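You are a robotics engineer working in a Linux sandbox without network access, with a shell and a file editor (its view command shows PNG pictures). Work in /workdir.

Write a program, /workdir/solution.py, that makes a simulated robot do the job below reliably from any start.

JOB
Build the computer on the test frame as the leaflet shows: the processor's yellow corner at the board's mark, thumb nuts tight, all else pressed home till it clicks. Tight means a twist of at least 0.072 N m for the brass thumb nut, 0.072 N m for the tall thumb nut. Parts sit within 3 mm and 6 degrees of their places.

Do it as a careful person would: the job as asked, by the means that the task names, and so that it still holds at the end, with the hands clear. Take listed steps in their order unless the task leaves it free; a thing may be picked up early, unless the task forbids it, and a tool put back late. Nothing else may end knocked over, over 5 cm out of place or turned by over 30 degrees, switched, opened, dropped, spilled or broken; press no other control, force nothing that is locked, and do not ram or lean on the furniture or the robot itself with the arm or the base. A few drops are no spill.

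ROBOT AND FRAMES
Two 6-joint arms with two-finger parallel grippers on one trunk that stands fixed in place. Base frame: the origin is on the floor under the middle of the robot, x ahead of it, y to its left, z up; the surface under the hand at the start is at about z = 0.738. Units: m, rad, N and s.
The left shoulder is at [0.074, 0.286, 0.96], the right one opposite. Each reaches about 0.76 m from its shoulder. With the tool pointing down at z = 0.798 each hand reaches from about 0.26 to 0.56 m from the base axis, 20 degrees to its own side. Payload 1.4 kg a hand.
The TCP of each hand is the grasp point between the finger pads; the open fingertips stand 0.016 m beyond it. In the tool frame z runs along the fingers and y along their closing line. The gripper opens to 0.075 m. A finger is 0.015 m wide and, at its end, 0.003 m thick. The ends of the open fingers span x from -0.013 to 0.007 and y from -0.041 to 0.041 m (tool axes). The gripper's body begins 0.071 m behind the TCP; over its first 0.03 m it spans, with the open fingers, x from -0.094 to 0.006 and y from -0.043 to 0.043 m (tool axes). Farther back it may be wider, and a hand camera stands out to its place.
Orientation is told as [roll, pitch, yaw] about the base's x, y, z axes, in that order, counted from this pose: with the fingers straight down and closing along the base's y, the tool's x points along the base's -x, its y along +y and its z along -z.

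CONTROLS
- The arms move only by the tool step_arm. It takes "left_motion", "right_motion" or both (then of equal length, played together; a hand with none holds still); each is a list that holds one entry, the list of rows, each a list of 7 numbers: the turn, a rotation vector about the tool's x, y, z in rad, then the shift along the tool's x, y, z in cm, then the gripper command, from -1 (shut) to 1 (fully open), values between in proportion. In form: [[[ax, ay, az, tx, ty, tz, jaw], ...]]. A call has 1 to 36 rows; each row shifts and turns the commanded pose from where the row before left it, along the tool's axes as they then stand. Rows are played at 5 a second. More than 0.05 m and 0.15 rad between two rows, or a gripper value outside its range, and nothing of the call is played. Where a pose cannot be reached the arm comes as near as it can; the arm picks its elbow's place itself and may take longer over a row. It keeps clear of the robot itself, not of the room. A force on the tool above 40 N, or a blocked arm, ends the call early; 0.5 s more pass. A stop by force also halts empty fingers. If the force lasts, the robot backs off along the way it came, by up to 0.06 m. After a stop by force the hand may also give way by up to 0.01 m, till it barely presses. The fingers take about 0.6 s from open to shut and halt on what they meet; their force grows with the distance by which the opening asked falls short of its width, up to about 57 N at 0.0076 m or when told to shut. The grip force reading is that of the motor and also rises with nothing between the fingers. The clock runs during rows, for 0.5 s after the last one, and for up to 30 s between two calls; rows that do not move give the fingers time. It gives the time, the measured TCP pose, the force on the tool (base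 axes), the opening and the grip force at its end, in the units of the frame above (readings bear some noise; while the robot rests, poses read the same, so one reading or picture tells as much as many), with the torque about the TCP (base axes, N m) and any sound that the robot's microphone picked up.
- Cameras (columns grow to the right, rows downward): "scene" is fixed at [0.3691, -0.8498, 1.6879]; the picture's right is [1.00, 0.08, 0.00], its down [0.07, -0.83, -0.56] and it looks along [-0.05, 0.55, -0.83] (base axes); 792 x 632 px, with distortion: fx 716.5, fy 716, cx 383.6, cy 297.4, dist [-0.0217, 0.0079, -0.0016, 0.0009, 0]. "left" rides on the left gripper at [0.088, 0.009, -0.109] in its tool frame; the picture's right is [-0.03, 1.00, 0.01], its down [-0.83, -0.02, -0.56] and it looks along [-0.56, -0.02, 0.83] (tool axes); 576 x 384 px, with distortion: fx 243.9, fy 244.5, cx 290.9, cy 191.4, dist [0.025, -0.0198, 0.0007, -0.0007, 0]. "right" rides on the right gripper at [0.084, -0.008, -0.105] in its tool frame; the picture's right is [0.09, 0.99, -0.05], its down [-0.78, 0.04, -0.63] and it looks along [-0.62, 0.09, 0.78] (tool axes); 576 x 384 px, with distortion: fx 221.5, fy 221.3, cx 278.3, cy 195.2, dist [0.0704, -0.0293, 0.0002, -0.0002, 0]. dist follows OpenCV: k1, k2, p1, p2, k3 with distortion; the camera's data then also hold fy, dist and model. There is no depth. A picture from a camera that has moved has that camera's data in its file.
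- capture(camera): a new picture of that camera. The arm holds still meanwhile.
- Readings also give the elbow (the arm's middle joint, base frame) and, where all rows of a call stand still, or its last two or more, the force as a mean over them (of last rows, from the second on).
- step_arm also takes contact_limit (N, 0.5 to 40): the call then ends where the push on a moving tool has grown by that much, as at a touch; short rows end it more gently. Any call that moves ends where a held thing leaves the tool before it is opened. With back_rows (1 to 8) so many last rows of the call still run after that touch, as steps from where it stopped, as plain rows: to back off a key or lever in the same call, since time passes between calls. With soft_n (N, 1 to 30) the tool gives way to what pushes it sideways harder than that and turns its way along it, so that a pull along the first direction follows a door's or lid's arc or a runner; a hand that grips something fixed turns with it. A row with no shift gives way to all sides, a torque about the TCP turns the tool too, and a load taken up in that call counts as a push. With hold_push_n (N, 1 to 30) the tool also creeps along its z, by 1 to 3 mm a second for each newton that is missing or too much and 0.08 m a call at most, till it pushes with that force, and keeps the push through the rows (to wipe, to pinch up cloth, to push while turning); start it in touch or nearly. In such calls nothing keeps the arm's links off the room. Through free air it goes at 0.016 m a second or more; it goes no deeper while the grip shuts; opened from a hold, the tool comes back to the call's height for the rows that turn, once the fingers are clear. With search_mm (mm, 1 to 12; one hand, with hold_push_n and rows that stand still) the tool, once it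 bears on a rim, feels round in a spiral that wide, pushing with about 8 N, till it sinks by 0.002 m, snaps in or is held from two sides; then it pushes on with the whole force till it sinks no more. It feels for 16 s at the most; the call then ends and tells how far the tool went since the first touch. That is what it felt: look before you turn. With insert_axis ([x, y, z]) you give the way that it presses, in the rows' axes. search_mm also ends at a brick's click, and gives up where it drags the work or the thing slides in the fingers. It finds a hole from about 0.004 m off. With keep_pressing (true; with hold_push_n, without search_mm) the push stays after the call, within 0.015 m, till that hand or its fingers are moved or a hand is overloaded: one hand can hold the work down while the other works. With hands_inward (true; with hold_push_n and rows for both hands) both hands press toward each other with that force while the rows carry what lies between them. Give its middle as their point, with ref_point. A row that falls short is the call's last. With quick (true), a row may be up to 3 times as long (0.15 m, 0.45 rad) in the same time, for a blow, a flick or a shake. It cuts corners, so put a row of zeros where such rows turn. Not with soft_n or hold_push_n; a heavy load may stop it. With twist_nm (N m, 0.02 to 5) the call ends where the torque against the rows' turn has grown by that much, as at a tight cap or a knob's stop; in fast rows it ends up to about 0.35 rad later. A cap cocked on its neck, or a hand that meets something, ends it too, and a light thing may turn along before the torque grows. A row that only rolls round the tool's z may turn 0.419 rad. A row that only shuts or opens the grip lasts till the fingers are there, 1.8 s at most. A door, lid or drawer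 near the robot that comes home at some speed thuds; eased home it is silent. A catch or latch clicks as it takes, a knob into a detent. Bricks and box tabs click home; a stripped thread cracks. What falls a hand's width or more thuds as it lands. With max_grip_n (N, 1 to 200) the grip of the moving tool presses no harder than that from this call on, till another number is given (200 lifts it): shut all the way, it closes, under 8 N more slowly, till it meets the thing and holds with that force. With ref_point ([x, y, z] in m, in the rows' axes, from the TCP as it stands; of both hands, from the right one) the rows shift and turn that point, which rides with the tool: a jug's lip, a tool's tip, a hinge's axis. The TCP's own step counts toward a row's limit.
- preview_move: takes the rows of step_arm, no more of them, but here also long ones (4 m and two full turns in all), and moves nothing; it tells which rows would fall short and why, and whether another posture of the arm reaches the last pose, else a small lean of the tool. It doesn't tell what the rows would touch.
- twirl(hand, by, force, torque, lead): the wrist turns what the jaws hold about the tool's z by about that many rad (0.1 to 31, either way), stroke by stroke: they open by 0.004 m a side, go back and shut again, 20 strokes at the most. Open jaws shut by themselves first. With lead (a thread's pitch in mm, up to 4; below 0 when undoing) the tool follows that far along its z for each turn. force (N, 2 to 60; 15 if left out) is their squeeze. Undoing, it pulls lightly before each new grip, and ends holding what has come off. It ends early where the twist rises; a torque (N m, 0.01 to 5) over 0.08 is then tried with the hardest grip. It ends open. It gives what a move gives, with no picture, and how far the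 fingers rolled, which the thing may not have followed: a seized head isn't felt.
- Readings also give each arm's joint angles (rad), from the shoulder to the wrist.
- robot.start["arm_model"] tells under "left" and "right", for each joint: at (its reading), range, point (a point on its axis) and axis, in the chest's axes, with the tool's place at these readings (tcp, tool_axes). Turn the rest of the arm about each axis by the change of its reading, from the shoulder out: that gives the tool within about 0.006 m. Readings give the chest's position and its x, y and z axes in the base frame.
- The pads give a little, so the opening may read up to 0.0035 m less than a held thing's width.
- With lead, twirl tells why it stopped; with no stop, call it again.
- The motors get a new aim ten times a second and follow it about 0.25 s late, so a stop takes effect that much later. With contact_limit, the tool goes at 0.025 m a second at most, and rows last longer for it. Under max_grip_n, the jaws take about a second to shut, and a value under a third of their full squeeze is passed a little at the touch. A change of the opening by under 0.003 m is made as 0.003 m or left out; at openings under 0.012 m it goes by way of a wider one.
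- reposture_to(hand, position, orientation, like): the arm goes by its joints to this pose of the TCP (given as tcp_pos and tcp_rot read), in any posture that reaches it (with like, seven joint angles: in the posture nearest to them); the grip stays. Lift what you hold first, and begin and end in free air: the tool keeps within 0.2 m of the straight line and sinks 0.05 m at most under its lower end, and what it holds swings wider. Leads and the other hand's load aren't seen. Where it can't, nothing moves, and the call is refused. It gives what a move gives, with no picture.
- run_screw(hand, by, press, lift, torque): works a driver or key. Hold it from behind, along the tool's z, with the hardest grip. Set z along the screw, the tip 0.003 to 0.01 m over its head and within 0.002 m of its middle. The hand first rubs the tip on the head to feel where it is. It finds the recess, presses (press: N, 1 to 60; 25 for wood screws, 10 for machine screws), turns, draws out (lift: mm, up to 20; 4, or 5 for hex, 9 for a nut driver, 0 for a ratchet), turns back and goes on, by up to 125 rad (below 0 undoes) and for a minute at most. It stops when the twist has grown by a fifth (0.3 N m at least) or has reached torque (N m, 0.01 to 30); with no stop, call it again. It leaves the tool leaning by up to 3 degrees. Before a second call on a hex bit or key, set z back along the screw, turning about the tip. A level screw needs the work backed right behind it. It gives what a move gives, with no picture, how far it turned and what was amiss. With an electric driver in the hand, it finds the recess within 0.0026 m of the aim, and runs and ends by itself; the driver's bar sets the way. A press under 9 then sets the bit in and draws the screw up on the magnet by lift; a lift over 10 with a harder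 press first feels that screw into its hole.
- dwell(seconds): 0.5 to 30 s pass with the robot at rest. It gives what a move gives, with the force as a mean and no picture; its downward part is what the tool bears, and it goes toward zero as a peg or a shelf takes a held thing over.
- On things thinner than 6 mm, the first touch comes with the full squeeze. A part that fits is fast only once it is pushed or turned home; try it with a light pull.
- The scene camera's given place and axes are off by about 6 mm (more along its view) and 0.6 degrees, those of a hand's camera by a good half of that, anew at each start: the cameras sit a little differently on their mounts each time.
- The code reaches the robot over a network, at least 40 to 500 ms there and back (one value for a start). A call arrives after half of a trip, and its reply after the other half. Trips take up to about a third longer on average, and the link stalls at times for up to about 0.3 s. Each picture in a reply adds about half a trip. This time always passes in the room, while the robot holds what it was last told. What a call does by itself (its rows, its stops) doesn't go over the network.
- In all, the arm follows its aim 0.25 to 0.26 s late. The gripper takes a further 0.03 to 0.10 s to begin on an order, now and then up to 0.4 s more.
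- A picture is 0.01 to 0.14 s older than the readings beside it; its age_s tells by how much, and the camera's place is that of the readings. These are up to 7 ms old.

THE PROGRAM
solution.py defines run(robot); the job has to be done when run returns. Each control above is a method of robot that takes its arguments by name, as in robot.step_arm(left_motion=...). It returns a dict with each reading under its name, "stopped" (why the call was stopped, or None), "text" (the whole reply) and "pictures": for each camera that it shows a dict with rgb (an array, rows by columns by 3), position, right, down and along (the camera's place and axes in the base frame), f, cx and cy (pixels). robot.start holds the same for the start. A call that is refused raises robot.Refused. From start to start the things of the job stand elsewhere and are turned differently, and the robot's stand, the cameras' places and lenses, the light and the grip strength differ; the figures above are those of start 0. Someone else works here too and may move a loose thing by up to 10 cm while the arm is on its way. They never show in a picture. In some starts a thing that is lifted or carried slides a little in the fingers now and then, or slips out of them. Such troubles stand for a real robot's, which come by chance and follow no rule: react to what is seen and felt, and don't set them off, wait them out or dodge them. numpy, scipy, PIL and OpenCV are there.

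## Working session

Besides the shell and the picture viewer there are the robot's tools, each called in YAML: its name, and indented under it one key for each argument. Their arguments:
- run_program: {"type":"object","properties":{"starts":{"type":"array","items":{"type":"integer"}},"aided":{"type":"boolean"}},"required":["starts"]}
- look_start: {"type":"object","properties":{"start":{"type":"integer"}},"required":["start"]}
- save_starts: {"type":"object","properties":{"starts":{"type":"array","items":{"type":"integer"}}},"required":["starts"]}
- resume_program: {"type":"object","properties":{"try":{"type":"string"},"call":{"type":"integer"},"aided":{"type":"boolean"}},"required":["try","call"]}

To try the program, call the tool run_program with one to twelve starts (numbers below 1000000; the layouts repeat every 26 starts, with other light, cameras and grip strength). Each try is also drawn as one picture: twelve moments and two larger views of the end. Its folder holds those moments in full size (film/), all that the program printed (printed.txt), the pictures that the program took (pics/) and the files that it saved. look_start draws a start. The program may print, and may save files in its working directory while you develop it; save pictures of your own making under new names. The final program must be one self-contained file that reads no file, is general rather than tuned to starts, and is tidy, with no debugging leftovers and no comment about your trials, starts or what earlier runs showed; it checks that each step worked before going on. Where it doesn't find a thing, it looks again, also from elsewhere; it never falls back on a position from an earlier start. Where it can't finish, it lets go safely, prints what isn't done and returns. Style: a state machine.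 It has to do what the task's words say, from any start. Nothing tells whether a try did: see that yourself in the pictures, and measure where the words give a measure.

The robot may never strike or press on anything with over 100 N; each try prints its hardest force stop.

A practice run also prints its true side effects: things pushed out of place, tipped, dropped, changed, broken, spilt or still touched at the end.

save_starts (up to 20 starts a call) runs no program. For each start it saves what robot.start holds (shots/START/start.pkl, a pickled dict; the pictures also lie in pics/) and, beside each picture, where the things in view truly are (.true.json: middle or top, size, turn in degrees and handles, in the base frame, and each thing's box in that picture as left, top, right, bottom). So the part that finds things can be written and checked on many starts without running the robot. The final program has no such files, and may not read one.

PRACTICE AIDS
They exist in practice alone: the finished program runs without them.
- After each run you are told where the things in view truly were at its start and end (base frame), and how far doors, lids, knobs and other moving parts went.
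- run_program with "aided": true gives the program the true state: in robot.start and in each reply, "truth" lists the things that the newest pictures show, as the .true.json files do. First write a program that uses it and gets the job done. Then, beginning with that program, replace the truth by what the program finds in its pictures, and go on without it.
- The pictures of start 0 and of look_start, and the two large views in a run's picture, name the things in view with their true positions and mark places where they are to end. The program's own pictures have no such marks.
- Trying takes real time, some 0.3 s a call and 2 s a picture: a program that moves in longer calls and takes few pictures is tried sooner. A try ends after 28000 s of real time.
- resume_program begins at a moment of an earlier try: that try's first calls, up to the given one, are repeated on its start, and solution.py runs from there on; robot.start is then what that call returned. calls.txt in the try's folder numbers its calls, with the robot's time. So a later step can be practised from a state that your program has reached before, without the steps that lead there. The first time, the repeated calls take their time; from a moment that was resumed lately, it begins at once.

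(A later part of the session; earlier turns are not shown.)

```bash
cd /workdir && cat src/f_estimate.py src/g_arm.py src/h_world.py
```

```text
# ---------------------------------------------------------------------------------------------
# One Kalman filter for all that is uncertain: the arms' errors, the cameras and the things
# ---------------------------------------------------------------------------------------------

def spread(degrees, millimetres):
    """Covariance of a twist."""
    return np.diag(np.r_[np.broadcast_to(degrees, 3) * DEG, np.broadcast_to(millimetres, 3) * MM] ** 2)


def play(T, axes, degrees, millimetres):
    """Covariance, in T's own axes, of a twist that has these spreads in other axes."""
    A = adjoint(inverse(T) @ axes)
    return A @ spread(degrees, millimetres) @ A.T


class Placed:
    """A pose T together with J, the twist that it makes for a change of the filter's unknowns."""

    def __init__(self, T, J):
        self.T, self.J = T, J

    def __matmul__(self, other):
        if not isinstance(other, Placed):
            other = Placed(other, 0)
        return Placed(self.T @ other.T, adjoint(inverse(other.T)) @ self.J + other.J)

    def inverse(self):
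        return Placed(inverse(self.T), -adjoint(self.T) @ self.J)


class Unknown:
    """Some numbers that the filter estimates."""

    def __init__(self, belief, value, sigma):
        self.belief, self.value = belief, np.array(value, float)
        self.rows = slice(belief.used, belief.used + len(value))
        self.J = np.eye(belief.SIZE)[self.rows]
        belief.used += len(value)
        belief.unknowns.append(self)
        self.loosen(np.diag(np.broadcast_to(sigma, len(value))) ** 2)

    def correct(self, change):
        self.value = self.value + change

    def loosen(self, covariance):
        self.belief.P[self.rows, self.rows] += covariance

    def derive(self, J):
        """From now on these numbers' errors are J times the errors of the present unknowns."""
        P = self.belief.P
        P[self.rows] = J @ P
        P[:, self.rows] = P @ J.T


class UnknownPose(Unknown):
    def __init__(self, belief, T, covariance):
        super().__init__(belief, np.zeros(6), 0.0)
        self.T = T
        self.loosen(covariance)

    def correct(self, change):
        self.T = self.T @ from_twist(change)

    def placed(self):
        return Placed(self.T, self.J)

    def assign(self, placed, covariance):
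        self.T = placed.T
        self.derive(placed.J)
        self.loosen(covariance)


class Belief:
    SIZE = 200

    def __init__(self):
        self.P = np.zeros((self.SIZE, self.SIZE))
        self.unknowns, self.used = [], 0

    def certain(self, T):
        return Placed(T, np.zeros((6, self.SIZE)))

    def covariance(self, J):
        return J @ self.P @ J.T

    def surprise(self, J, miss, information):
        """Squared distance, in spreads, of a measurement from what was expected."""
        return miss @ np.linalg.solve(np.eye(len(J)) + information @ self.covariance(J), information @ miss)

    def update(self, J, miss, information):
        gain = self.P @ J.T @ np.linalg.solve(np.eye(len(J)) + information @ self.covariance(J), information)
        self.P -= gain @ (J @ self.P)
        self.P = (self.P + self.P.T) / 2
        self.correct(gain @ miss)

    def correct(self, change):
        for unknown in self.unknowns:
            unknown.correct(change[unknown.rows])

    def adjust(self, measure):
        """Weigh all that measure() yields together, so that the odd wrong one loses out. Returns the doubt left."""
        moved = np.zeros(self.SIZE)
        for tolerance in np.geomspace(5000, 20, 7):
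            H, g = np.zeros_like(self.P), np.zeros(self.SIZE)
            for J, miss, information in measure():
                weighted = J.T @ information / (1 + miss @ information @ miss / tolerance) ** 2
                H, g = H + weighted @ J, g + weighted @ (miss + J @ moved)
            left = np.linalg.solve(np.eye(self.SIZE) + self.P @ H, self.P)
            self.correct(left @ g - moved)
            moved = left @ g
        return (left + left.T) / 2


def blunted(information, covariance):
    """The information that is left when a measurement has this further error."""
    return np.linalg.solve(np.eye(6) + information @ covariance, information)


# ---------------------------------------------------------------------------------------------
# One arm: where it truly is, and how to move it against its friction
# ---------------------------------------------------------------------------------------------

FULL_OPENING = 0.075
ROW_SHIFT, ROW_TURN, ROWS_PER_CALL = 0.045, 0.135, 36
JOINT_SIGNS = {"left": np.array([-1, 1, 1, 1, 1, 1]), "right": np.array([1, 1, 1, 1, -1, -1])}
JOINT_ZEROS = np.array([0, 0, 1, 1, 1, 0]) * np.pi / 2
GREY_PATCH = np.array([(6, y, z) for y in range(-30, 31, 2) for z in range(-85, -74, 2)]) * MM


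class Setback(Exception):
    """A step did not work out and has to be tried again."""


def camera_pose(picture):
    u, _, v = np.linalg.svd(np.c_[picture["right"], picture["down"], picture["along"]])
    return pose(u @ v, picture["position"])


class Arm:
    """q holds the angles that the motors read. All poses passed in or out are true ones."""

    UNFORESEEN = np.array([1.6, 0.7, 0.8, 1.1, 1.0, 0.8]) * 1e-3

    def __init__(self, robot, hand, belief, trunk):
        self.robot, self.hand, self.trunk = robot, hand, trunk
        self.base = UnknownPose(belief, inverse(trunk.T) @ shift(SHOULDER[hand]), spread((0.3, 0.3, 0.05), 2))
        self.mount = UnknownPose(belief, np.eye(4), spread(0.4, 4.0))
        self.offsets = Unknown(belief, np.zeros(6), [0.015, 0.015, 0.015, 0.035, 0.035, 0.035])
        self.sag = Unknown(belief, np.array([0, 0.8, 0.8, 5, 3, 0]) * 1e-3, np.array([0, 0.4, 0.5, 2, 3, 0]) * 1e-3)
        self.lash = Unknown(belief, np.array([2.8, 1.2, 0.1, 0.3, 0.8, 0.8]) * 1e-3, 0.5e-3)
        self.unforeseen = Unknown(belief, np.zeros(6), self.UNFORESEEN)
        self.side, self.bias, self.effort, self.band_gain = np.zeros(6), np.zeros(6), np.zeros(6), np.ones(6)
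        self.q, self.heard, self.jaws, self.squeeze = None, "", FULL_OPENING, 200
        self.take(robot.start)
        axes = Rotation.from_euler("xyz", robot.start[hand + "_tcp_rot"]).as_matrix()
        self.command = pose(axes, robot.start[hand + "_tcp_pos"]) @ DOWN
        picture = self.capture()
        self.mount.T = inverse(self.command) @ camera_pose(picture)
        self.wood = np.array([4.55, *PALETTE["table"][1:3]])
        view = View(picture, 1, self.wood)
        grey = view.rgb[view.cells(view.project(apply(inverse(self.mount.T), GREY_PATCH)))].mean(0)
        self.tint = (grey / grey.mean()) ** 0.9

    def take(self, reply):
        self.reply, self.opening = reply, reply[self.hand + "_opening"]
        self.heard += reply["text"]
        q = (np.delete(reply[self.hand + "_joint angles"], 2) - JOINT_ZEROS) * JOINT_SIGNS[self.hand]
        if self.q is not None:
            moved = q - self.q
            self.side = np.clip(self.side + moved / 0.004, -1, 1)
            self.fade(np.exp(-abs(moved) / np.array([0.02, 0.15, 0.15, 0.15, 0.15, 0.15]) - 0.05))
        self.q = q

    def fade(self, kept):
        """Keep only these shares of the errors that belong to one posture."""
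        self.unforeseen.value *= kept
        self.unforeseen.derive(kept[:, None] * self.unforeseen.J)
        self.unforeseen.loosen(np.diag((1 - kept ** 2) * self.UNFORESEEN ** 2))

    def capture(self):
        return self.robot.capture(camera=self.hand)["pictures"][self.hand]

    def errors(self, q, side):
        """True angles less read ones."""
        load = gravity_torques(self.hand, q) - self.effort
        return self.offsets.value + self.sag.value * load - self.lash.value * side + self.unforeseen.value

    def footing(self):
        return self.trunk.placed() @ self.base.placed() @ shift(-SHOULDER[self.hand])

    def placed(self):
        true = self.q + self.errors(self.q, self.side)
        J = (self.offsets.J + (gravity_torques(self.hand, self.q) - self.effort)[:, None] * self.sag.J
             - self.side[:, None] * self.lash.J + self.unforeseen.J)
        return self.footing() @ Placed(tool_pose(self.hand, true), jacobian(self.hand, true) @ J)

    @property
    def T(self):
        return self.pose_at(self.q + self.errors(self.q, self.side))

    def camera(self):
        return self.placed() @ self.mount.placed()

    def pose_at(self, angles):
        return self.footing().T @ tool_pose(self.hand, angles)

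    def angles(self, T):
        return joints_for(self.hand, inverse(self.footing().T) @ T)[0]

    def room(self, T):
        """The room (rad) that is left to the arm's limits at pose(s) T."""
        q, room = joints_for(self.hand, inverse(self.footing().T) @ T)
        q = q - self.offsets.value
        return np.minimum(room, np.minimum(q - LOWEST, HIGHEST - q).min(-1))

    def band(self, q):
        """How far the command has to lead a joint to keep it sliding."""
        load = abs(gravity_torques(self.hand, q) - self.effort)
        return self.band_gain * (np.array([3.8, 2, 1, 6.5, 7, 6.5]) + np.array([0, 1.1, 1, 1, 1, 0]) * load) * 1e-3

    def send(self, commands):
        """Play rows that take the commanded pose through these joint angles."""
        aims, last = [], joints_for(self.hand, self.command)[0]
        for q in commands:
            for count in itertools.count(1):
                poses = tool_pose(self.hand, np.linspace(last, q, count + 1))
                steps = to_twist(inverse(poses[:-1]) @ poses[1:])
                if norm(steps[:, :3]).max() < ROW_TURN and norm(steps[:, 3:]).max() < ROW_SHIFT:
                    break
            aims += list(poses[1:])
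            last = q
        for first in range(0, len(aims), ROWS_PER_CALL):
            rows = []
            for aim in aims[first:first + ROWS_PER_CALL]:
                step = to_twist(inverse(self.command) @ aim)
                step = np.r_[step[:3].round(3), step[3:].round(4)]
                self.command = self.command @ from_twist(step)
                rows.append([*step[:3].tolist(), *(step[3:] * 100).tolist(), 2 * self.jaws / FULL_OPENING - 1])
            self.take(self.robot.step_arm(**{self.hand + "_motion": [rows]}, max_grip_n=self.squeeze))
            if self.reply["stopped"] or "out of reach" in self.reply["text"]:
                why = self.reply["stopped"] or "out of reach"
                self.command, self.effort = tool_pose(self.hand, self.q), np.zeros(6)
                raise Setback(f"the {self.hand} arm was stopped: {why}")

    def resync(self):
        """Make sure of the commanded pose after the robot has moved it by itself."""
        here = tool_pose(self.hand, self.q)
        self.take(self.robot.reposture_to(
            hand=self.hand, position=here[:3, 3].tolist(),
            orientation=Rotation.from_matrix((here @ DOWN)[:3, :3]).as_euler("xyz").tolist(),
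            like=np.insert(self.q * JOINT_SIGNS[self.hand] + JOINT_ZEROS, 2, 0).tolist()))
        self.command = here

    def follow(self, poses, free=True):
        """Go through poses, one a row. In free air, learn from what is left of the way."""
        self.effort = np.zeros(6)
        last, side = self.q + self.errors(self.q, self.side), self.side
        strain = np.clip((joints_for(self.hand, self.command)[0] - self.q - self.bias) / self.band(self.q), -1, 1)
        commands, travel = [], np.zeros(6)
        for true in self.angles(np.array(poses)):
            step, last = true - last, true
            travel = np.where(step * travel < 0, 0, travel) + step
            strain, side = (np.clip(state + step / 0.0015, -1, 1) for state in (strain, side))
            q = true - self.errors(true, side)
            commands.append(np.clip(q + self.bias + self.band(q) * strain, LOWEST + 0.005, HIGHEST - 0.005))
        self.send(commands)
        if free:
            miss = np.clip(q - self.q, -0.02, 0.02) * (abs(strain) > 0.99)
            self.bias += 0.3 * miss
            lagging = np.clip(miss * strain / self.band(q), -1, 1) * (abs(travel) > 0.01)
            self.band_gain = np.clip(self.band_gain + 0.08 * lagging, 0.5, 1.8)

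    def line(self, T, step=0.015, free=True):
        self.follow(straight(self.T, T, step), free)

    def settle(self, T, within=0.6 * MM, tries=6):
        """Correct until the tool rests at T; its height matters less than its place."""
        for _ in range(tries):
            here = self.T
            miss = (here[:3, 3] - T[:3, 3]) * (1, 1, 0.4)
            if norm(miss) < within and norm(to_twist(inverse(here) @ T)[:3]) < 0.012:
                return
            self.follow([T])

    def exert(self, poses, forces, point):
        """Go through poses, one a row, while pushing with these forces at a point."""
        commands = []
        for T, force in zip(poses, forces):
            true = self.angles(T)
            wrench = np.array([np.cross(point - T[:3, 3], force), force]) @ T[:3, :3]
            self.effort = jacobian(self.hand, true).T @ wrench.ravel()
            command = true - self.errors(true, self.side) + self.bias + self.effort / STIFFNESS
            commands.append(np.clip(command, LOWEST + 0.005, HIGHEST - 0.005))
        self.send(commands)

    def grip(self, opening, squeeze=200):
        self.jaws, self.squeeze = float(np.clip(opening, 0, FULL_OPENING)), squeeze
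        self.send([joints_for(self.hand, self.command)[0]])


# ---------------------------------------------------------------------------------------------
# What is known of the things on the table, kept up to date from the hands' pictures
# ---------------------------------------------------------------------------------------------

class Thing:
    """A part whose pose is kept against its parent: the table, an arm or another thing. No parent: not found."""

    def __init__(self, world, kind):
        self.world, self.kind, self.parent = world, kind, None
        self.pose = UnknownPose(world.belief, np.eye(4), 0.0)
        self.evidence, self.looks, self.failures = np.zeros(len(kind.lookalikes)), 0, {}

    def placed(self):
        return self.parent.placed() @ self.pose.placed()

    @property
    def T(self):
        return self.parent.T @ self.pose.T

    @property
    def shape(self):
        return self.kind.shape.scaled(self.world.size)

    @property
    def middle(self):
        return apply(self.T, self.shape.middle[None])[0]

    @property
    def lookalikes(self):
        return pose(self.kind.lookalikes[:, :3, :3], self.kind.lookalikes[:, :3, 3] * self.world.size)

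    @property
    def certainty(self):
        """How strong the evidence is that the part lies this way round."""
        return -self.evidence[1:].max(initial=-np.inf)

    def attach(self, parent, placed=None, covariance=0.0):
        self.pose.assign(parent.placed().inverse() @ (placed or self.placed()), covariance)
        self.parent = parent

    def relabel(self, turned):
        """Give the part other axes of its own, without moving it."""
        self.pose.assign(self.pose.placed() @ turned, 0.0)

    def play(self, axes, degrees, millimetres):
        return play(self.T, axes, degrees, millimetres)

    def freedom(self):
        """How the part may have moved unnoticed: sliding between the fingers, or on what it lies on."""
        if isinstance(self.parent, Arm):
            return self.play(self.parent.T @ shift((0, 0, 0.01)), (1.5, 8, 1.5), (3, 0.4, 3))
        return self.play(shift(self.middle), (0.5, 0.5, 5), (4, 4, 0.5))


class World:
    def __init__(self, robot, kinds):
        self.belief = Belief()
        trunk = UnknownPose(self.belief, shift((0, 0, 0.9)), spread((0.7, 1, 0), 0))
        self.arms = [Arm(robot, hand, self.belief, trunk) for hand in SHOULDER]
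        self.scale = Unknown(self.belief, [0.97], 0.04)
        self.table = UnknownPose(self.belief, shift((0, 0, 0.74)), spread(0, (0, 0, 8)))
        self.things = [Thing(self, kind) for kind in kinds]
        self.chart = None

    @property
    def size(self):
        return self.scale.value[0]

    @property
    def level(self):
        return self.table.T[2, 3]

    def sized(self, place):
        """A shift given in mm at full size."""
        offset = np.array(place) * MM
        return Placed(shift(offset * self.size), np.outer(np.r_[0, 0, 0, offset], self.scale.J))

    def known(self, but=()):
        return [thing for thing in self.things if thing.parent and thing not in but]

    def of_kind(self, kind):
        return [thing for thing in self.things if thing.kind is kind]

    def held_by(self, arm):
        return next((thing for thing in self.things if thing.parent is arm), None)

    def other(self, arm):
        return self.arms[arm is self.arms[0]]

    def bodies(self, view, but=()):
        """Shapes and poses, in the camera's axes, of all that may show in a view."""
        eye = inverse(view.arm.T @ view.arm.mount.T)
        hands = [(shape, eye @ arm.T) for arm, shape in view.hands]
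        return hands + [(thing.shape, eye @ thing.T) for thing in self.known(but)]

    def look(self, arm):
        """A new picture, with the arms as they stand now."""
        view = View(arm.capture(), arm.tint, arm.wood)
        arm.wood = view.wood
        view.hands = [(copy.copy(one), Shape(hand_solids(one.opening))) for one in (arm, self.other(arm))]
        view.arm = view.hands[0][0]
        return view

    def seen_from(self, view, placed):
        """A pose in the camera's axes. A kit that is larger than believed looks nearer."""
        seen = view.arm.camera().inverse() @ placed
        seen.J[3:] -= np.outer(seen.T[:3, 3] @ seen.T[:3, :3] / self.size, self.scale.J)
        return seen

    def reading(self, seen, fit):
        """A fit as a measurement for the filter."""
        damping = np.linalg.inv(self.belief.covariance(seen.J) + spread(2, 3)) * 0.1
        miss = to_twist(inverse(seen.T) @ fit.pose) + np.linalg.solve(fit.information + damping, fit.gradient)
        return seen.J, miss, fit.information / 4

    def learn(self, J, miss, information):
        self.belief.update(J, miss, information / max(1, self.belief.surprise(J, miss, information) / 14) ** 2)

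    def see_fingers(self, view):
        """The fingers in a picture tell where the camera sits on the hand."""
        seen = view.arm.mount.placed().inverse()
        fit = Fit(view, Shape(finger_solids(view.arm.opening)), seen.T, self.belief.covariance(seen.J) + spread(0.3, 1),
                  reaches=(12, 6, 3, 2))
        if fit.quality > 0.5:
            J, miss, information = self.reading(seen, fit)
            self.learn(J, miss, blunted(information, spread(1, 0.7)))

    def tell_apart(self, view, thing, fit, doubt, others):
        """Add to the evidence on which way round a thing lies, and return the fit for the likeliest way."""
        fits = [fit] + [Fit(view, thing.shape, fit.pose @ turned, doubt, others, (5, 3, 2)) for turned in thing.lookalikes[1:]]
        thing.evidence += lookalike_evidence(view, thing.shape, [one.pose for one in fits], others)
        thing.evidence += [one.quality * min(fit.length, 150) for one in fits]
        best = thing.evidence.argmax()
        thing.relabel(thing.lookalikes[best])
        thing.evidence = np.roll(thing.evidence, -best) - thing.evidence[best]
        return fits[best]

    def track(self, view, thing):
        """Refine a thing's pose. True: it is there; False: it is not; None: the view does not show its place."""
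        held, freedom = isinstance(thing.parent, Arm), thing.freedom()
        seen, shape, others = self.seen_from(view, thing.placed()), thing.shape, self.bodies(view, [thing])
        doubt = 2 * self.belief.covariance(seen.J) + spread(0.3, 0.5)
        fit = search(view, shape, seen.T, doubt, others)
        if fit.length < 15:
            return None
        if fit.quality < 0.55 or self.belief.surprise(*self.reading(seen, fit)) > 12:
            moved = search(view, shape, fit.pose, doubt + freedom, others)
            fit = moved if moved.quality > fit.quality + (0.1 if held else 0.02) else fit
        self.last = fit, self.belief.surprise(*self.reading(seen, fit)), self.reading(seen, fit)[1]
        if fit.quality < 0.4:
            return False
        if not held and thing.certainty < 400:
            fit = self.tell_apart(view, thing, fit, doubt + 0.1 * freedom, others)
        J, miss, information = self.reading(self.seen_from(view, thing.placed()), fit)
        for share in (0.03, 0.2, 1, 4):
            if fit.quality > 0.5 and self.belief.surprise(J, miss, information) > 14:
                thing.pose.loosen(share * freedom)
                thing.looks = 0
        thing.looks = thing.looks + 1 if held else 1
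        self.learn(J, miss, information / thing.looks ** 2)
        return True
```

```bash
cd /workdir && cat src/i_motion.py src/j_transfer.py src/k_finding.py
```

```text
# ---------------------------------------------------------------------------------------------
# Keeping clear of things, travelling, and choosing from where to look
# ---------------------------------------------------------------------------------------------

CHEST_BEAM = np.array([[-0.1, -0.45, 0.79], [0.17, 0.45, 0.85]])
FINGER_ROWS = [(14.7, -2.5, 5.4, 1.3, 1.3), (11, -5.3, 5.3, 1.5, 1.5), (6, -9, 5.2, 1.9, 1.9), (0, -13.7, 5, 2.3, 2.3),
               (-7, -19, 4.4, 3.2, 2.9), (-15, -26, 3.8, 4.3, 3.6), (-25, -38, 2, 7.5, 5.5), (-38, -54, 0, 11.5, 8)]
HAND_BLOCKS = np.array([[[-30, -45, -20], [8, 45, 16]], [[-98, -48, -210], [8, 48, -20]], [[8, -25, -140], [110, 25, -92]]]) * MM


def hand_balls(arm, opening):
    """Middles and radii of balls that cover a hand, in the tool's axes."""
    balls = [(x, side * (opening / MM / 2 + y), z, radius) for z, x0, x1, y, radius in FINGER_ROWS
             for x in np.linspace(x0, x1, 5) for side in (-1, 1)]
    balls += [(x, y, z, 15) for x in (-84, -58, -33, -8) for y in (-32, 0, 32) for z in (-60, -88) if y or z < -70]
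    balls += [(-44, 0, z, 40) for z in (-120, -155, -190)]
    camera = arm.mount.T[:3, 3] / MM + (6, 0, -8)
    balls += [(*camera, 20), (*(camera - (30, 0, 5)), 12), (*(camera - (60, 0, 10)), 12)]
    return np.array(balls) * MM


def part_balls(shape):
    """Points all over the underside and the top of a part's bounding box."""
    counts = np.ceil((shape.high - shape.low) / 0.02).astype(int) + 1
    axes = [np.linspace(*span) for span in zip(shape.low, shape.high, counts)]
    return np.array([(*point, 0) for point in itertools.product(*axes)])


class Clutter:
    """The table, what else its chart shows, and sets of blocks, each set with its pose."""

    def __init__(self, level, groups, chart=None):
        self.level, self.groups, self.chart = level, groups, chart

    @classmethod
    def around(cls, world, arm=None, but=()):
        """All that is in the way of an arm; given none, the other hand is left out."""
        groups = [(np.eye(4), CHEST_BEAM[None])]
        groups += [(thing.T, thing.shape.blocks) for thing in world.known(but) if thing.parent is not arm]
        if arm:
            other = world.other(arm)
            forearm = other.footing().T @ link_poses(other.hand, other.q)[2]
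            groups += [(other.T, HAND_BLOCKS + [[-0.02], [0.02]]), (forearm, np.array([[[-0.07, -0.08, -0.05], [0.32, 0.08, 0.13]]]))]
        return cls(world.level, groups, world.chart)

    def gap(self, poses, balls, enough=0.03):
        """For each pose, the least distance of balls that ride on it from the clutter."""
        middles = apply(poses, balls[:, :3])
        radii = np.broadcast_to(balls[:, 3], middles.shape[:-1])
        gaps = np.minimum(middles[..., 2] - self.level - radii, enough)
        if self.chart:
            gaps = np.minimum(gaps, self.chart.to_strange[self.chart.cells(middles)] - radii)
        for T, blocks in self.groups:
            local = (middles - T[:3, 3]) @ T[:3, :3]
            near = np.maximum(blocks[:, 0].min(0) - local, local - blocks[:, 1].max(0)).max(-1) - radii < gaps
            points, least = local[near], np.inf
            for low, high in blocks if len(points) else ():
                outside = np.maximum(low - points, points - high)
                least = np.minimum(least, norm(np.maximum(outside, 0)) + np.minimum(outside.max(-1), 0))
            gaps[near] = np.minimum(gaps[near], least - radii[near])
        return gaps.min(-1)


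def load_balls(world, arm):
    balls, held = hand_balls(arm, arm.opening), world.held_by(arm)
    if held:
        points = part_balls(held.shape)
        balls = np.vstack([balls, np.c_[apply(held.pose.T, points[:, :3]), points[:, 3]]])
    return balls


def lifted(arm, T, height):
    """T raised to a height, and drawn toward the shoulder as far as the arm's reach makes necessary."""
    inward = unit((SHOULDER[arm.hand] - T[:3, 3]) * (1, 1, 0))
    for share, back in itertools.product((1, 0.6, 0.3), (0, 0.02, 0.04, 0.07, -0.03)):
        above = shift(share * max(height - T[2, 3], 0) * UP + back * inward) @ T
        if arm.room(above) > 0.04:
            return above
    return T


def travel(world, arm, goal):
    """Take the hand to a pose by the lowest way that is clear."""
    clutter, balls, start = Clutter.around(world, arm), load_balls(world, arm), arm.T
    ends = clutter.gap(np.array([start, goal]), balls)
    best, best_gap = None, -np.inf
    for height in world.level + np.array([0, 0.1, 0.14, 0.19, 0.25, 0.32]):
        up, over = lifted(arm, start, height), lifted(arm, goal, height)
        across = arm.pose_at(np.linspace(arm.angles(up), arm.angles(over), 24))
        length = norm(np.diff(apply(across, balls[:, :3]), axis=0)).sum(0).max()
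        spare = clutter.gap(across, balls).min() - min(0.025, ends.min() - 0.004 + 0.1 * length)
        if spare > best_gap:
            best, best_gap = (up, over), spare
        if spare >= 0:
            break
    if best_gap < -0.022:
        raise Setback(f"no clear way for the {arm.hand} hand")
    up, over = best
    eased = arm.pose_at(arm.angles(over) + np.clip(arm.angles(up) - arm.angles(over), -0.03, 0.03))
    arm.follow([*straight(start, up, 0.025), up, eased, *straight(over, goal, 0.025), goal])


def park(world, arm):
    """Take a hand out of the way, to its own side."""
    outward = np.sign(SHOULDER[arm.hand][1])
    rest = shift(SHOULDER[arm.hand]) @ turn(2, outward) @ shift((0.22, 0, 0.03)) @ DOWN
    if norm(arm.T[:3, 3] - rest[:3, 3]) > 0.03:
        travel(world, arm, rest)


def make_way(world, arm, goal):
    """Park the other hand if it is anywhere near this one's way to a pose."""
    other = world.other(arm)
    way = arm.pose_at(np.linspace(arm.angles(arm.T), arm.angles(goal), 8))[:, :2, 3]
    reaching = np.linspace(SHOULDER[other.hand], other.T[:3, 3], 8)[:, :2]
    if norm(way[:, None] - reaching).min() < 0.27:
        park(world, other)


def go(world, arm, goal):
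    make_way(world, arm, goal)
    travel(world, arm, goal)


def vantage(world, arm, point, distance, preference):
    """The best pose from which a hand's camera has a point in clear view, and its cost.

    preference gives the cost of each direction of view."""
    leans = turn(1, -np.arange(-30, 61, 15) * DEG)[:, None] @ turn(0, np.array([0, -0.4, 0.4]))
    hands = (yaws(24)[:, None] @ leans.reshape(-1, 4, 4) @ DOWN).reshape(-1, 4, 4)
    cameras = hands @ arm.mount.T
    directions = cameras[:, :3, :3] @ unit(np.array([0, -0.33, 1]))
    stretches = np.array([1, 1.2, 1.45, 1.75, 2.1])[:, None]
    poses = shift(point - cameras[:, :3, 3] - distance * stretches[..., None] * directions) @ hands
    way = abs(arm.angles(poses) - arm.q) @ np.array([0.3, 0.1, 0.1, 0.1, 0.3, 0.1])
    costs = np.where(arm.room(poses) > 0.1, preference(directions) + 2 * (stretches - 1) + way, np.inf).ravel()
    poses, order = poses.reshape(-1, 4, 4), np.argsort(costs)[:np.isfinite(costs).sum()]
    clutter, balls = Clutter.around(world), load_balls(world, arm)
    for batch in np.array_split(order, len(order) // 50 + 1):
        for k in batch[clutter.gap(poses[batch], balls) > 0.022]:
            yield poses[k], costs[k]


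# ---------------------------------------------------------------------------------------------
# Choosing hand and grasp, and where to set a part down when one grasp cannot do it all
# ---------------------------------------------------------------------------------------------

STAND_OFF, LEG_COST = 0.035, 2.5


def backed_off(poses, distance=STAND_OFF):
    """Where a hand comes from to take hold, and goes to after letting go: back along the fingers, and up."""
    return shift(distance * unit(UP - poses[..., :3, 2])) @ poses


def gape(world, grasp, skew=0.0):
    """How far the jaws open to pass over a part that is skewed against them by some angle."""
    return min(round(grasp.width * world.size / np.cos(skew) + 0.022 * np.tan(skew) + 0.009, 3), FULL_OPENING)


class Leg:
    """One pick and place. The part is taken turned this way round, with the hand off the grasp by misfit, and is
    left in the pose goal."""

    def __init__(self, arm, grasp, turned, misfit, goal, final):
        self.arm, self.grasp, self.turned, self.misfit, self.goal, self.final = arm, grasp, turned, misfit, goal, final


class Grips:
    """The cost of holding a part with each arm and grasp, for any poses of the part."""

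    def __init__(self, world, thing):
        self.world, self.thing, self.grasps = world, thing, thing.kind.grasps
        self.tools = np.array([grasp.tool(world.size) for grasp in self.grasps])
        self.clutter = Clutter.around(world, but=[thing])
        own = np.array([[grasp.cost + thing.failures.get((arm.hand, grasp), 0) for grasp in self.grasps] for arm in world.arms])
        self.own = self.by_clearance(self.tools[None], own[None], Clutter(-np.inf, [(np.eye(4), thing.shape.blocks)]))[0]

    def by_reach(self, hands):
        """Costs by pose, arm and grasp, of hand poses given by pose and grasp."""
        lean, slant = angle_from_up(-hands[..., :3, 2]), abs(hands[..., 2, 1])
        costs = np.stack([np.where((lean < 1.2) & (slant < 0.65), lean ** 2 + 4 * slant, np.inf)] * 2, 1) + self.own
        for a, arm in enumerate(self.world.arms):
            for height in (0, 0.025):
                p, g = np.nonzero(np.isfinite(costs[:, a]))
                room = arm.room(raised(hands[p, g], height))
                costs[p, a, g] += np.where(room > 0.03, 5 * np.maximum(0.25 - room, 0), np.inf)
        return costs

    def by_clearance(self, hands, costs, clutter, skew=0.0):
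        """These costs, raised where the hand comes close to clutter."""
        costs, openings = costs.copy(), np.array([gape(self.world, grasp, skew) for grasp in self.grasps])
        for (a, arm), opening in itertools.product(enumerate(self.world.arms), np.unique(openings)):
            balls = hand_balls(arm, opening)
            balls[:, 3] += 0.03 * np.maximum(-balls[:, 2], 0)
            pairs = np.argwhere(np.isfinite(costs[:, a]) & (openings == opening))
            for p, g in (batch.T for batch in np.array_split(pairs, len(pairs) // 1000 + 1)):
                gap = clutter.gap(hands[p, g], balls, 0.002)
                if clutter is self.clutter:
                    gap = np.minimum(gap, clutter.gap(backed_off(hands[p, g], 0.02), balls, 0.002))
                costs[p, a, g] += np.where(gap > -0.001, 400 * (0.002 - gap), np.inf)
        return costs

    def at(self, T):
        """Costs by arm and grasp of holding the part in a pose, and the ways round that cost least."""
        hands = (T @ self.thing.kind.turns)[:, None] @ self.tools
        costs = self.by_clearance(hands, self.by_reach(hands), self.clutter)
        return costs.min(0), self.thing.kind.turns[costs.argmin(0)]

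    def taking(self):
        """Like at(), for the part as it lies, with the misfits that the closing jaws put right."""
        hands = (self.thing.T @ self.thing.kind.turns)[:, None] @ self.tools
        bites = shift(np.array([grasp.bite for grasp in self.grasps]))
        pivots, wide = shift((hands @ bites)[..., :3, 3]), np.array([grasp.width > 0.025 for grasp in self.grasps])
        best, turned, misfits = np.full(self.own.shape, np.inf), *np.zeros((2, *self.own.shape, 4, 4))
        for skew, side in itertools.product(np.arange(0, 36, 7) * DEG, (1, -1)):
            if self.thing.kind is MEMORY and angle_from_up(self.thing.T[:3, 2]) < 0.5:
                skewed = hands @ bites @ turn(0, side * skew) @ inverse(bites)
            else:
                skewed = pivots @ turn(2, side * skew) @ inverse(pivots) @ hands
            costs = self.by_reach(skewed) + 12 * skew + np.where(wide & (skew > 0.3), np.inf, 0)
            costs = self.by_clearance(skewed, np.where(costs < best, costs, np.inf), self.clutter, skew)
            better, way = costs.min(0) < best, costs.argmin(0)
            best[better], turned[better] = costs.min(0)[better], self.thing.kind.turns[way][better]
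            misfits[better] = (inverse(hands) @ skewed)[way, np.arange(len(wide))][better]
        return best, turned, misfits


def free_spots(world, thing, shunned=()):
    """Places on the table with room for a part, spread out, the roomiest first. shunned: circles to keep out of."""
    spots = np.array(list(itertools.product(np.arange(0.2, 0.66, 0.02), np.arange(-0.6, 0.61, 0.02), [world.level + 0.01])))
    clutter, chart = Clutter.around(world, but=[thing]), world.chart
    clutter.level = -np.inf
    room = np.minimum(clutter.gap(shift(spots), np.zeros((1, 4)), 0.2), chart.to_edge[chart.cells(spots)])
    for middle, radius in shunned:
        room = np.minimum(room, norm(spots[:, :2] - middle[:2]) - radius)
    room = np.minimum(room - thing.shape.radius, 0.06) - 0.02 * norm(spots[:, :2] - (0.36, 0))
    chosen = []
    for spot in spots[np.argsort(-room)[:(room > 0.012).sum()]]:
        if all(norm(spot - other) > 0.03 + 0.15 * norm(spot[:2] - (0.36, 0)) for other in chosen):
            chosen.append(spot)
    return np.array(chosen[:16]).reshape(-1, 3)


def stations(world, thing, shunned=()):
    """Poses in which a part may be set down on the table."""
    shape, poses = thing.shape, []
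    for spot, rest in itertools.product(free_spots(world, thing, shunned), thing.kind.rests[list(thing.kind.stable)]):
        height = world.level - ((shape.corners - shape.middle) @ rest[2, :3]).min()
        ways = yaws(12)[:max(12 // len(thing.kind.turns), 1) if rest[2, 2] > 0.9 else 12]
        poses += list(shift((*spot[:2], height)) @ ways @ rest @ shift(-shape.middle))
    return poses


def plan_leg(world, thing, goal, shunned=()):
    """The first leg of the cheapest way to bring a part to a pose; given none, to any place that is not shunned."""
    grips, places = Grips(world, thing), stations(world, thing, shunned)
    taking, turned, misfits = grips.taking()
    ending, ways = grips.at(goal) if goal is not None else (np.full_like(taking, np.inf), None)
    if (taking + ending).min() < taking.min() + ending.min() + LEG_COST:
        places = []
    holding = np.array([grips.by_reach((T @ thing.kind.turns[::len(thing.kind.turns) // 12 or 1])[:, None] @ grips.tools).min(0)
                        for T in places]).reshape(len(places), taking.size)
    checked = {}
    while True:
        onward, nexts = ending.ravel(), np.full(taking.size, -1)
        for _ in range(4 * bool(places)):
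            leaving = (holding + onward).min(1) if goal is not None else np.zeros(len(places))
            via = holding + leaving[:, None] + LEG_COST
            nexts, onward = np.where(via.min(0) < onward, via.argmin(0), nexts), np.minimum(via.min(0), onward)
        first = (taking.ravel() + onward).argmin()
        if not np.isfinite(taking.ravel()[first] + onward[first]):
            return None
        stop = nexts[first]
        chain = [first]  #DBG
        while stop in checked:
            chain.append((holding[stop] + onward).argmin())  #DBG
            stop = nexts[(holding[stop] + onward).argmin()] if goal is not None else -1
        if stop < 0:
            break
        costs, checked[stop] = grips.at(places[stop])
        holding[stop] = costs.ravel()
    a, g = np.unravel_index(first, taking.shape)
    target = goal @ ways[a, g] if nexts[first] < 0 else places[nexts[first]] @ checked[nexts[first]][a, g]
    thing.note = '%.1f ' % (taking.ravel() + onward).min() + '>'.join('LR'[k // len(grips.grasps)] + '%.0f' % (grips.grasps[k % len(grips.grasps)].lean / DEG) for k in chain) + ('~%.0f' % (norm(to_twist(misfits[a, g])[:3]) / DEG)).replace('~0', '')  #DBG
    return Leg(world.arms[a], grips.grasps[g], turned[a, g], misfits[a, g], target, nexts[first] < 0)


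# ---------------------------------------------------------------------------------------------
# Finding the parts and the free table
# ---------------------------------------------------------------------------------------------

class Sighting:
    """A place in a view that looks like a part of some kind, lying in the pose `rest`."""

    def __init__(self, world, view, kind, rest):
        self.view, self.rest = view, rest
        shape, others, eye = kind.shape.scaled(world.size), world.bodies(view), inverse(view.arm.camera().T)
        self.place, step = apply(rest, shape.middle[None])[0], shape.radius / MM / 8 + 1
        doubt = play(rest, shift(self.place), (2 + kind.wobble, 2 + kind.wobble, 6), (step, step, 4))
        pixels = step * MM * view.focal[0] / norm((eye @ rest)[:3, 3])
        self.fit = Fit(view, shape, eye @ rest, doubt, others, [reach for reach in (20, 10, 5) if reach < 2.5 * pixels] + [3, 2])
        self.colour = colour_match(view, shape, self.fit.pose, others) if self.fit.quality > 0.3 else 0
        self.score = self.fit.quality * self.colour * min(self.fit.length / 50, 1) ** 0.5


def spot(world, view, kind, rests, level, count):
    hiding = world.bodies(view, [thing for thing in world.known() if thing.kind in (TRAY, CARRIER)])
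    poses = likely_poses(view, view.arm.camera().T, kind, world.size, rests, level, view.uncovered(hiding))
    return [Sighting(world, view, kind, rest) for rest, _ in itertools.islice(poses, count)]


def strongest_group(world, sightings):
    """The sightings that agree on the likeliest place, the best first, and their weight."""
    places = np.array([sighting.place for sighting in sightings])
    doubts = np.array([np.trace(world.belief.covariance(world.seen_from(s.view, world.belief.certain(s.rest)).J)[3:, 3:])
                       for s in sightings])
    together = norm(places[:, None] - places) < 0.008 + 2 * np.sqrt(doubts[:, None] + doubts)
    weights = together @ np.array([sighting.score ** 2 for sighting in sightings])
    group = [sighting for sighting, near in zip(sightings, together[weights.argmax()]) if near]
    return sorted(group, key=lambda sighting: -sighting.score), np.sqrt(weights.max())


def adopt(world, thing, group):
    """Take a group of sightings for a thing. Yields views with fits that agree on the thing's axes."""
    thing.attach(world.table, world.table.placed() @ (inverse(world.table.T) @ group[0].rest))
    tilt = thing.kind.wobble
    thing.pose.loosen(thing.play(shift(thing.middle), (tilt, tilt, 20), (60, 60, 0.4 + tilt / 5)))
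    thing.evidence[:] = 0
    labels = (thing.lookalikes[:, None] @ thing.kind.turns).reshape(-1, 4, 4)
    for sighting in group:
        view, angles = sighting.view, norm(to_twist(inverse(thing.T) @ sighting.rest @ labels)[:, :3])
        fit = Fit(view, thing.shape, sighting.fit.pose @ labels[angles.argmin()], thing.play(shift(thing.middle), 2, 4),
                  world.bodies(view, [thing]))
        if angles.min() < 0.4 and fit.quality > 0.35:
            yield view, thing, fit


def confirm(world, thing, views):
    """Views with fits that bear a newly found thing out; none if most views deny it."""
    seen, denials = [], 0
    for view in views:
        doubt, others = thing.play(shift(thing.middle), 1.5, 3), world.bodies(view, [thing])
        fit = Fit(view, thing.shape, inverse(view.arm.camera().T) @ thing.T, doubt, others)
        if fit.length > 15 and fit.quality > 0.4:
            seen.append((view, thing, world.tell_apart(view, thing, fit, doubt, others)))
        denials += fit.length > 40 and fit.quality < 0.25
    return seen if len(seen) > denials else []


def discover(world, views, kinds):
    """Look for the missing parts of some kinds in pictures, and learn the arms' errors on the way."""
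    def measure():
        for view, thing, fit in fits:
            seen = world.seen_from(view, thing.placed())
            fit.resize(thing.shape)
            J, miss, information = world.reading(seen, fit)
            yield J, miss, blunted(information, play(seen.T, np.eye(4), 0.2, 1))

    missing = {kind: [thing for thing in world.of_kind(kind) if not thing.parent] for kind in kinds}
    spotted = {kind: [sighting for view in views if things
                      for sighting in spot(world, view, kind, range(kind.usual_rests), world.level + kind.perch, len(things) + 1)
                      if sighting.score > 0.1] for kind, things in missing.items()}
    fits, found = [], []
    for kind, sightings in spotted.items():
        for thing in missing[kind]:
            group, thing.weight = strongest_group(world, sightings) if sightings else ([], 0)
            if thing.weight > 0.2:
                found.append(thing)
                fits += adopt(world, thing, group)
                sightings = [sighting for sighting in sightings if sighting not in group]
        kind.next = strongest_group(world, sightings)[1] if sightings else 0
    world.belief.adjust(measure)
    fits = []
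    for thing in found:
        confirmed = confirm(world, thing, views)
        fits += confirmed
        thing.parent = thing.parent if confirmed else None
    world.belief.P = world.belief.adjust(measure)


class Chart:
    """Map of the table top: how far each place is from its edge, and from anything large that is not a part."""

    CELL, CORNER, SHAPE = 0.01, np.array([-0.2, -1.1]), (160, 220)

    def __init__(self, world, views):
        places = np.argwhere(np.ones(self.SHAPE)) * self.CELL + self.CORNER
        looks, votes = np.zeros((2, *self.SHAPE))
        for view in views:
            seen = apply(inverse(view.arm.camera().T), np.c_[places, np.full(len(places), world.level)])
            cells = view.cells(view.project(seen).reshape(*self.SHAPE, 2))
            shown = view.uncovered(world.bodies(view))[cells]
            looks += shown
            votes += shown * view.wooden(view.features[cells])
        wood = np.uint8(votes > 0.3 * looks)
        _, pieces, sizes, _ = cv2.connectedComponentsWithStats(cv2.erode(wood, np.ones((3, 3))))
        largest = np.argwhere(pieces == 1 + sizes[1:, cv2.CC_STAT_AREA].argmax())
        parts = np.transpose(self.cells(np.array([thing.middle for thing in world.known()])))
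        top = cv2.fillConvexPoly(np.zeros_like(wood), cv2.convexHull(np.int32(np.vstack([largest, parts])[:, ::-1])), 1)
        strange = cv2.morphologyEx(top * (1 - wood) * (looks > 0), cv2.MORPH_OPEN, cv2.getStructuringElement(cv2.MORPH_ELLIPSE, (7, 7)))
        strange = cv2.dilate(strange, np.ones((5, 5))) * (1 - wood) * (looks > 0)
        self.to_edge, self.to_strange = ((cv2.distanceTransform(mask, cv2.DIST_L2, 5) - 0.5) * self.CELL for mask in (top, 1 - strange))

    def cells(self, points):
        whole = np.clip((points[..., :2] - self.CORNER) / self.CELL + 0.5, 0, np.array(self.SHAPE) - 1).astype(int)
        return whole[..., 0], whole[..., 1]
```

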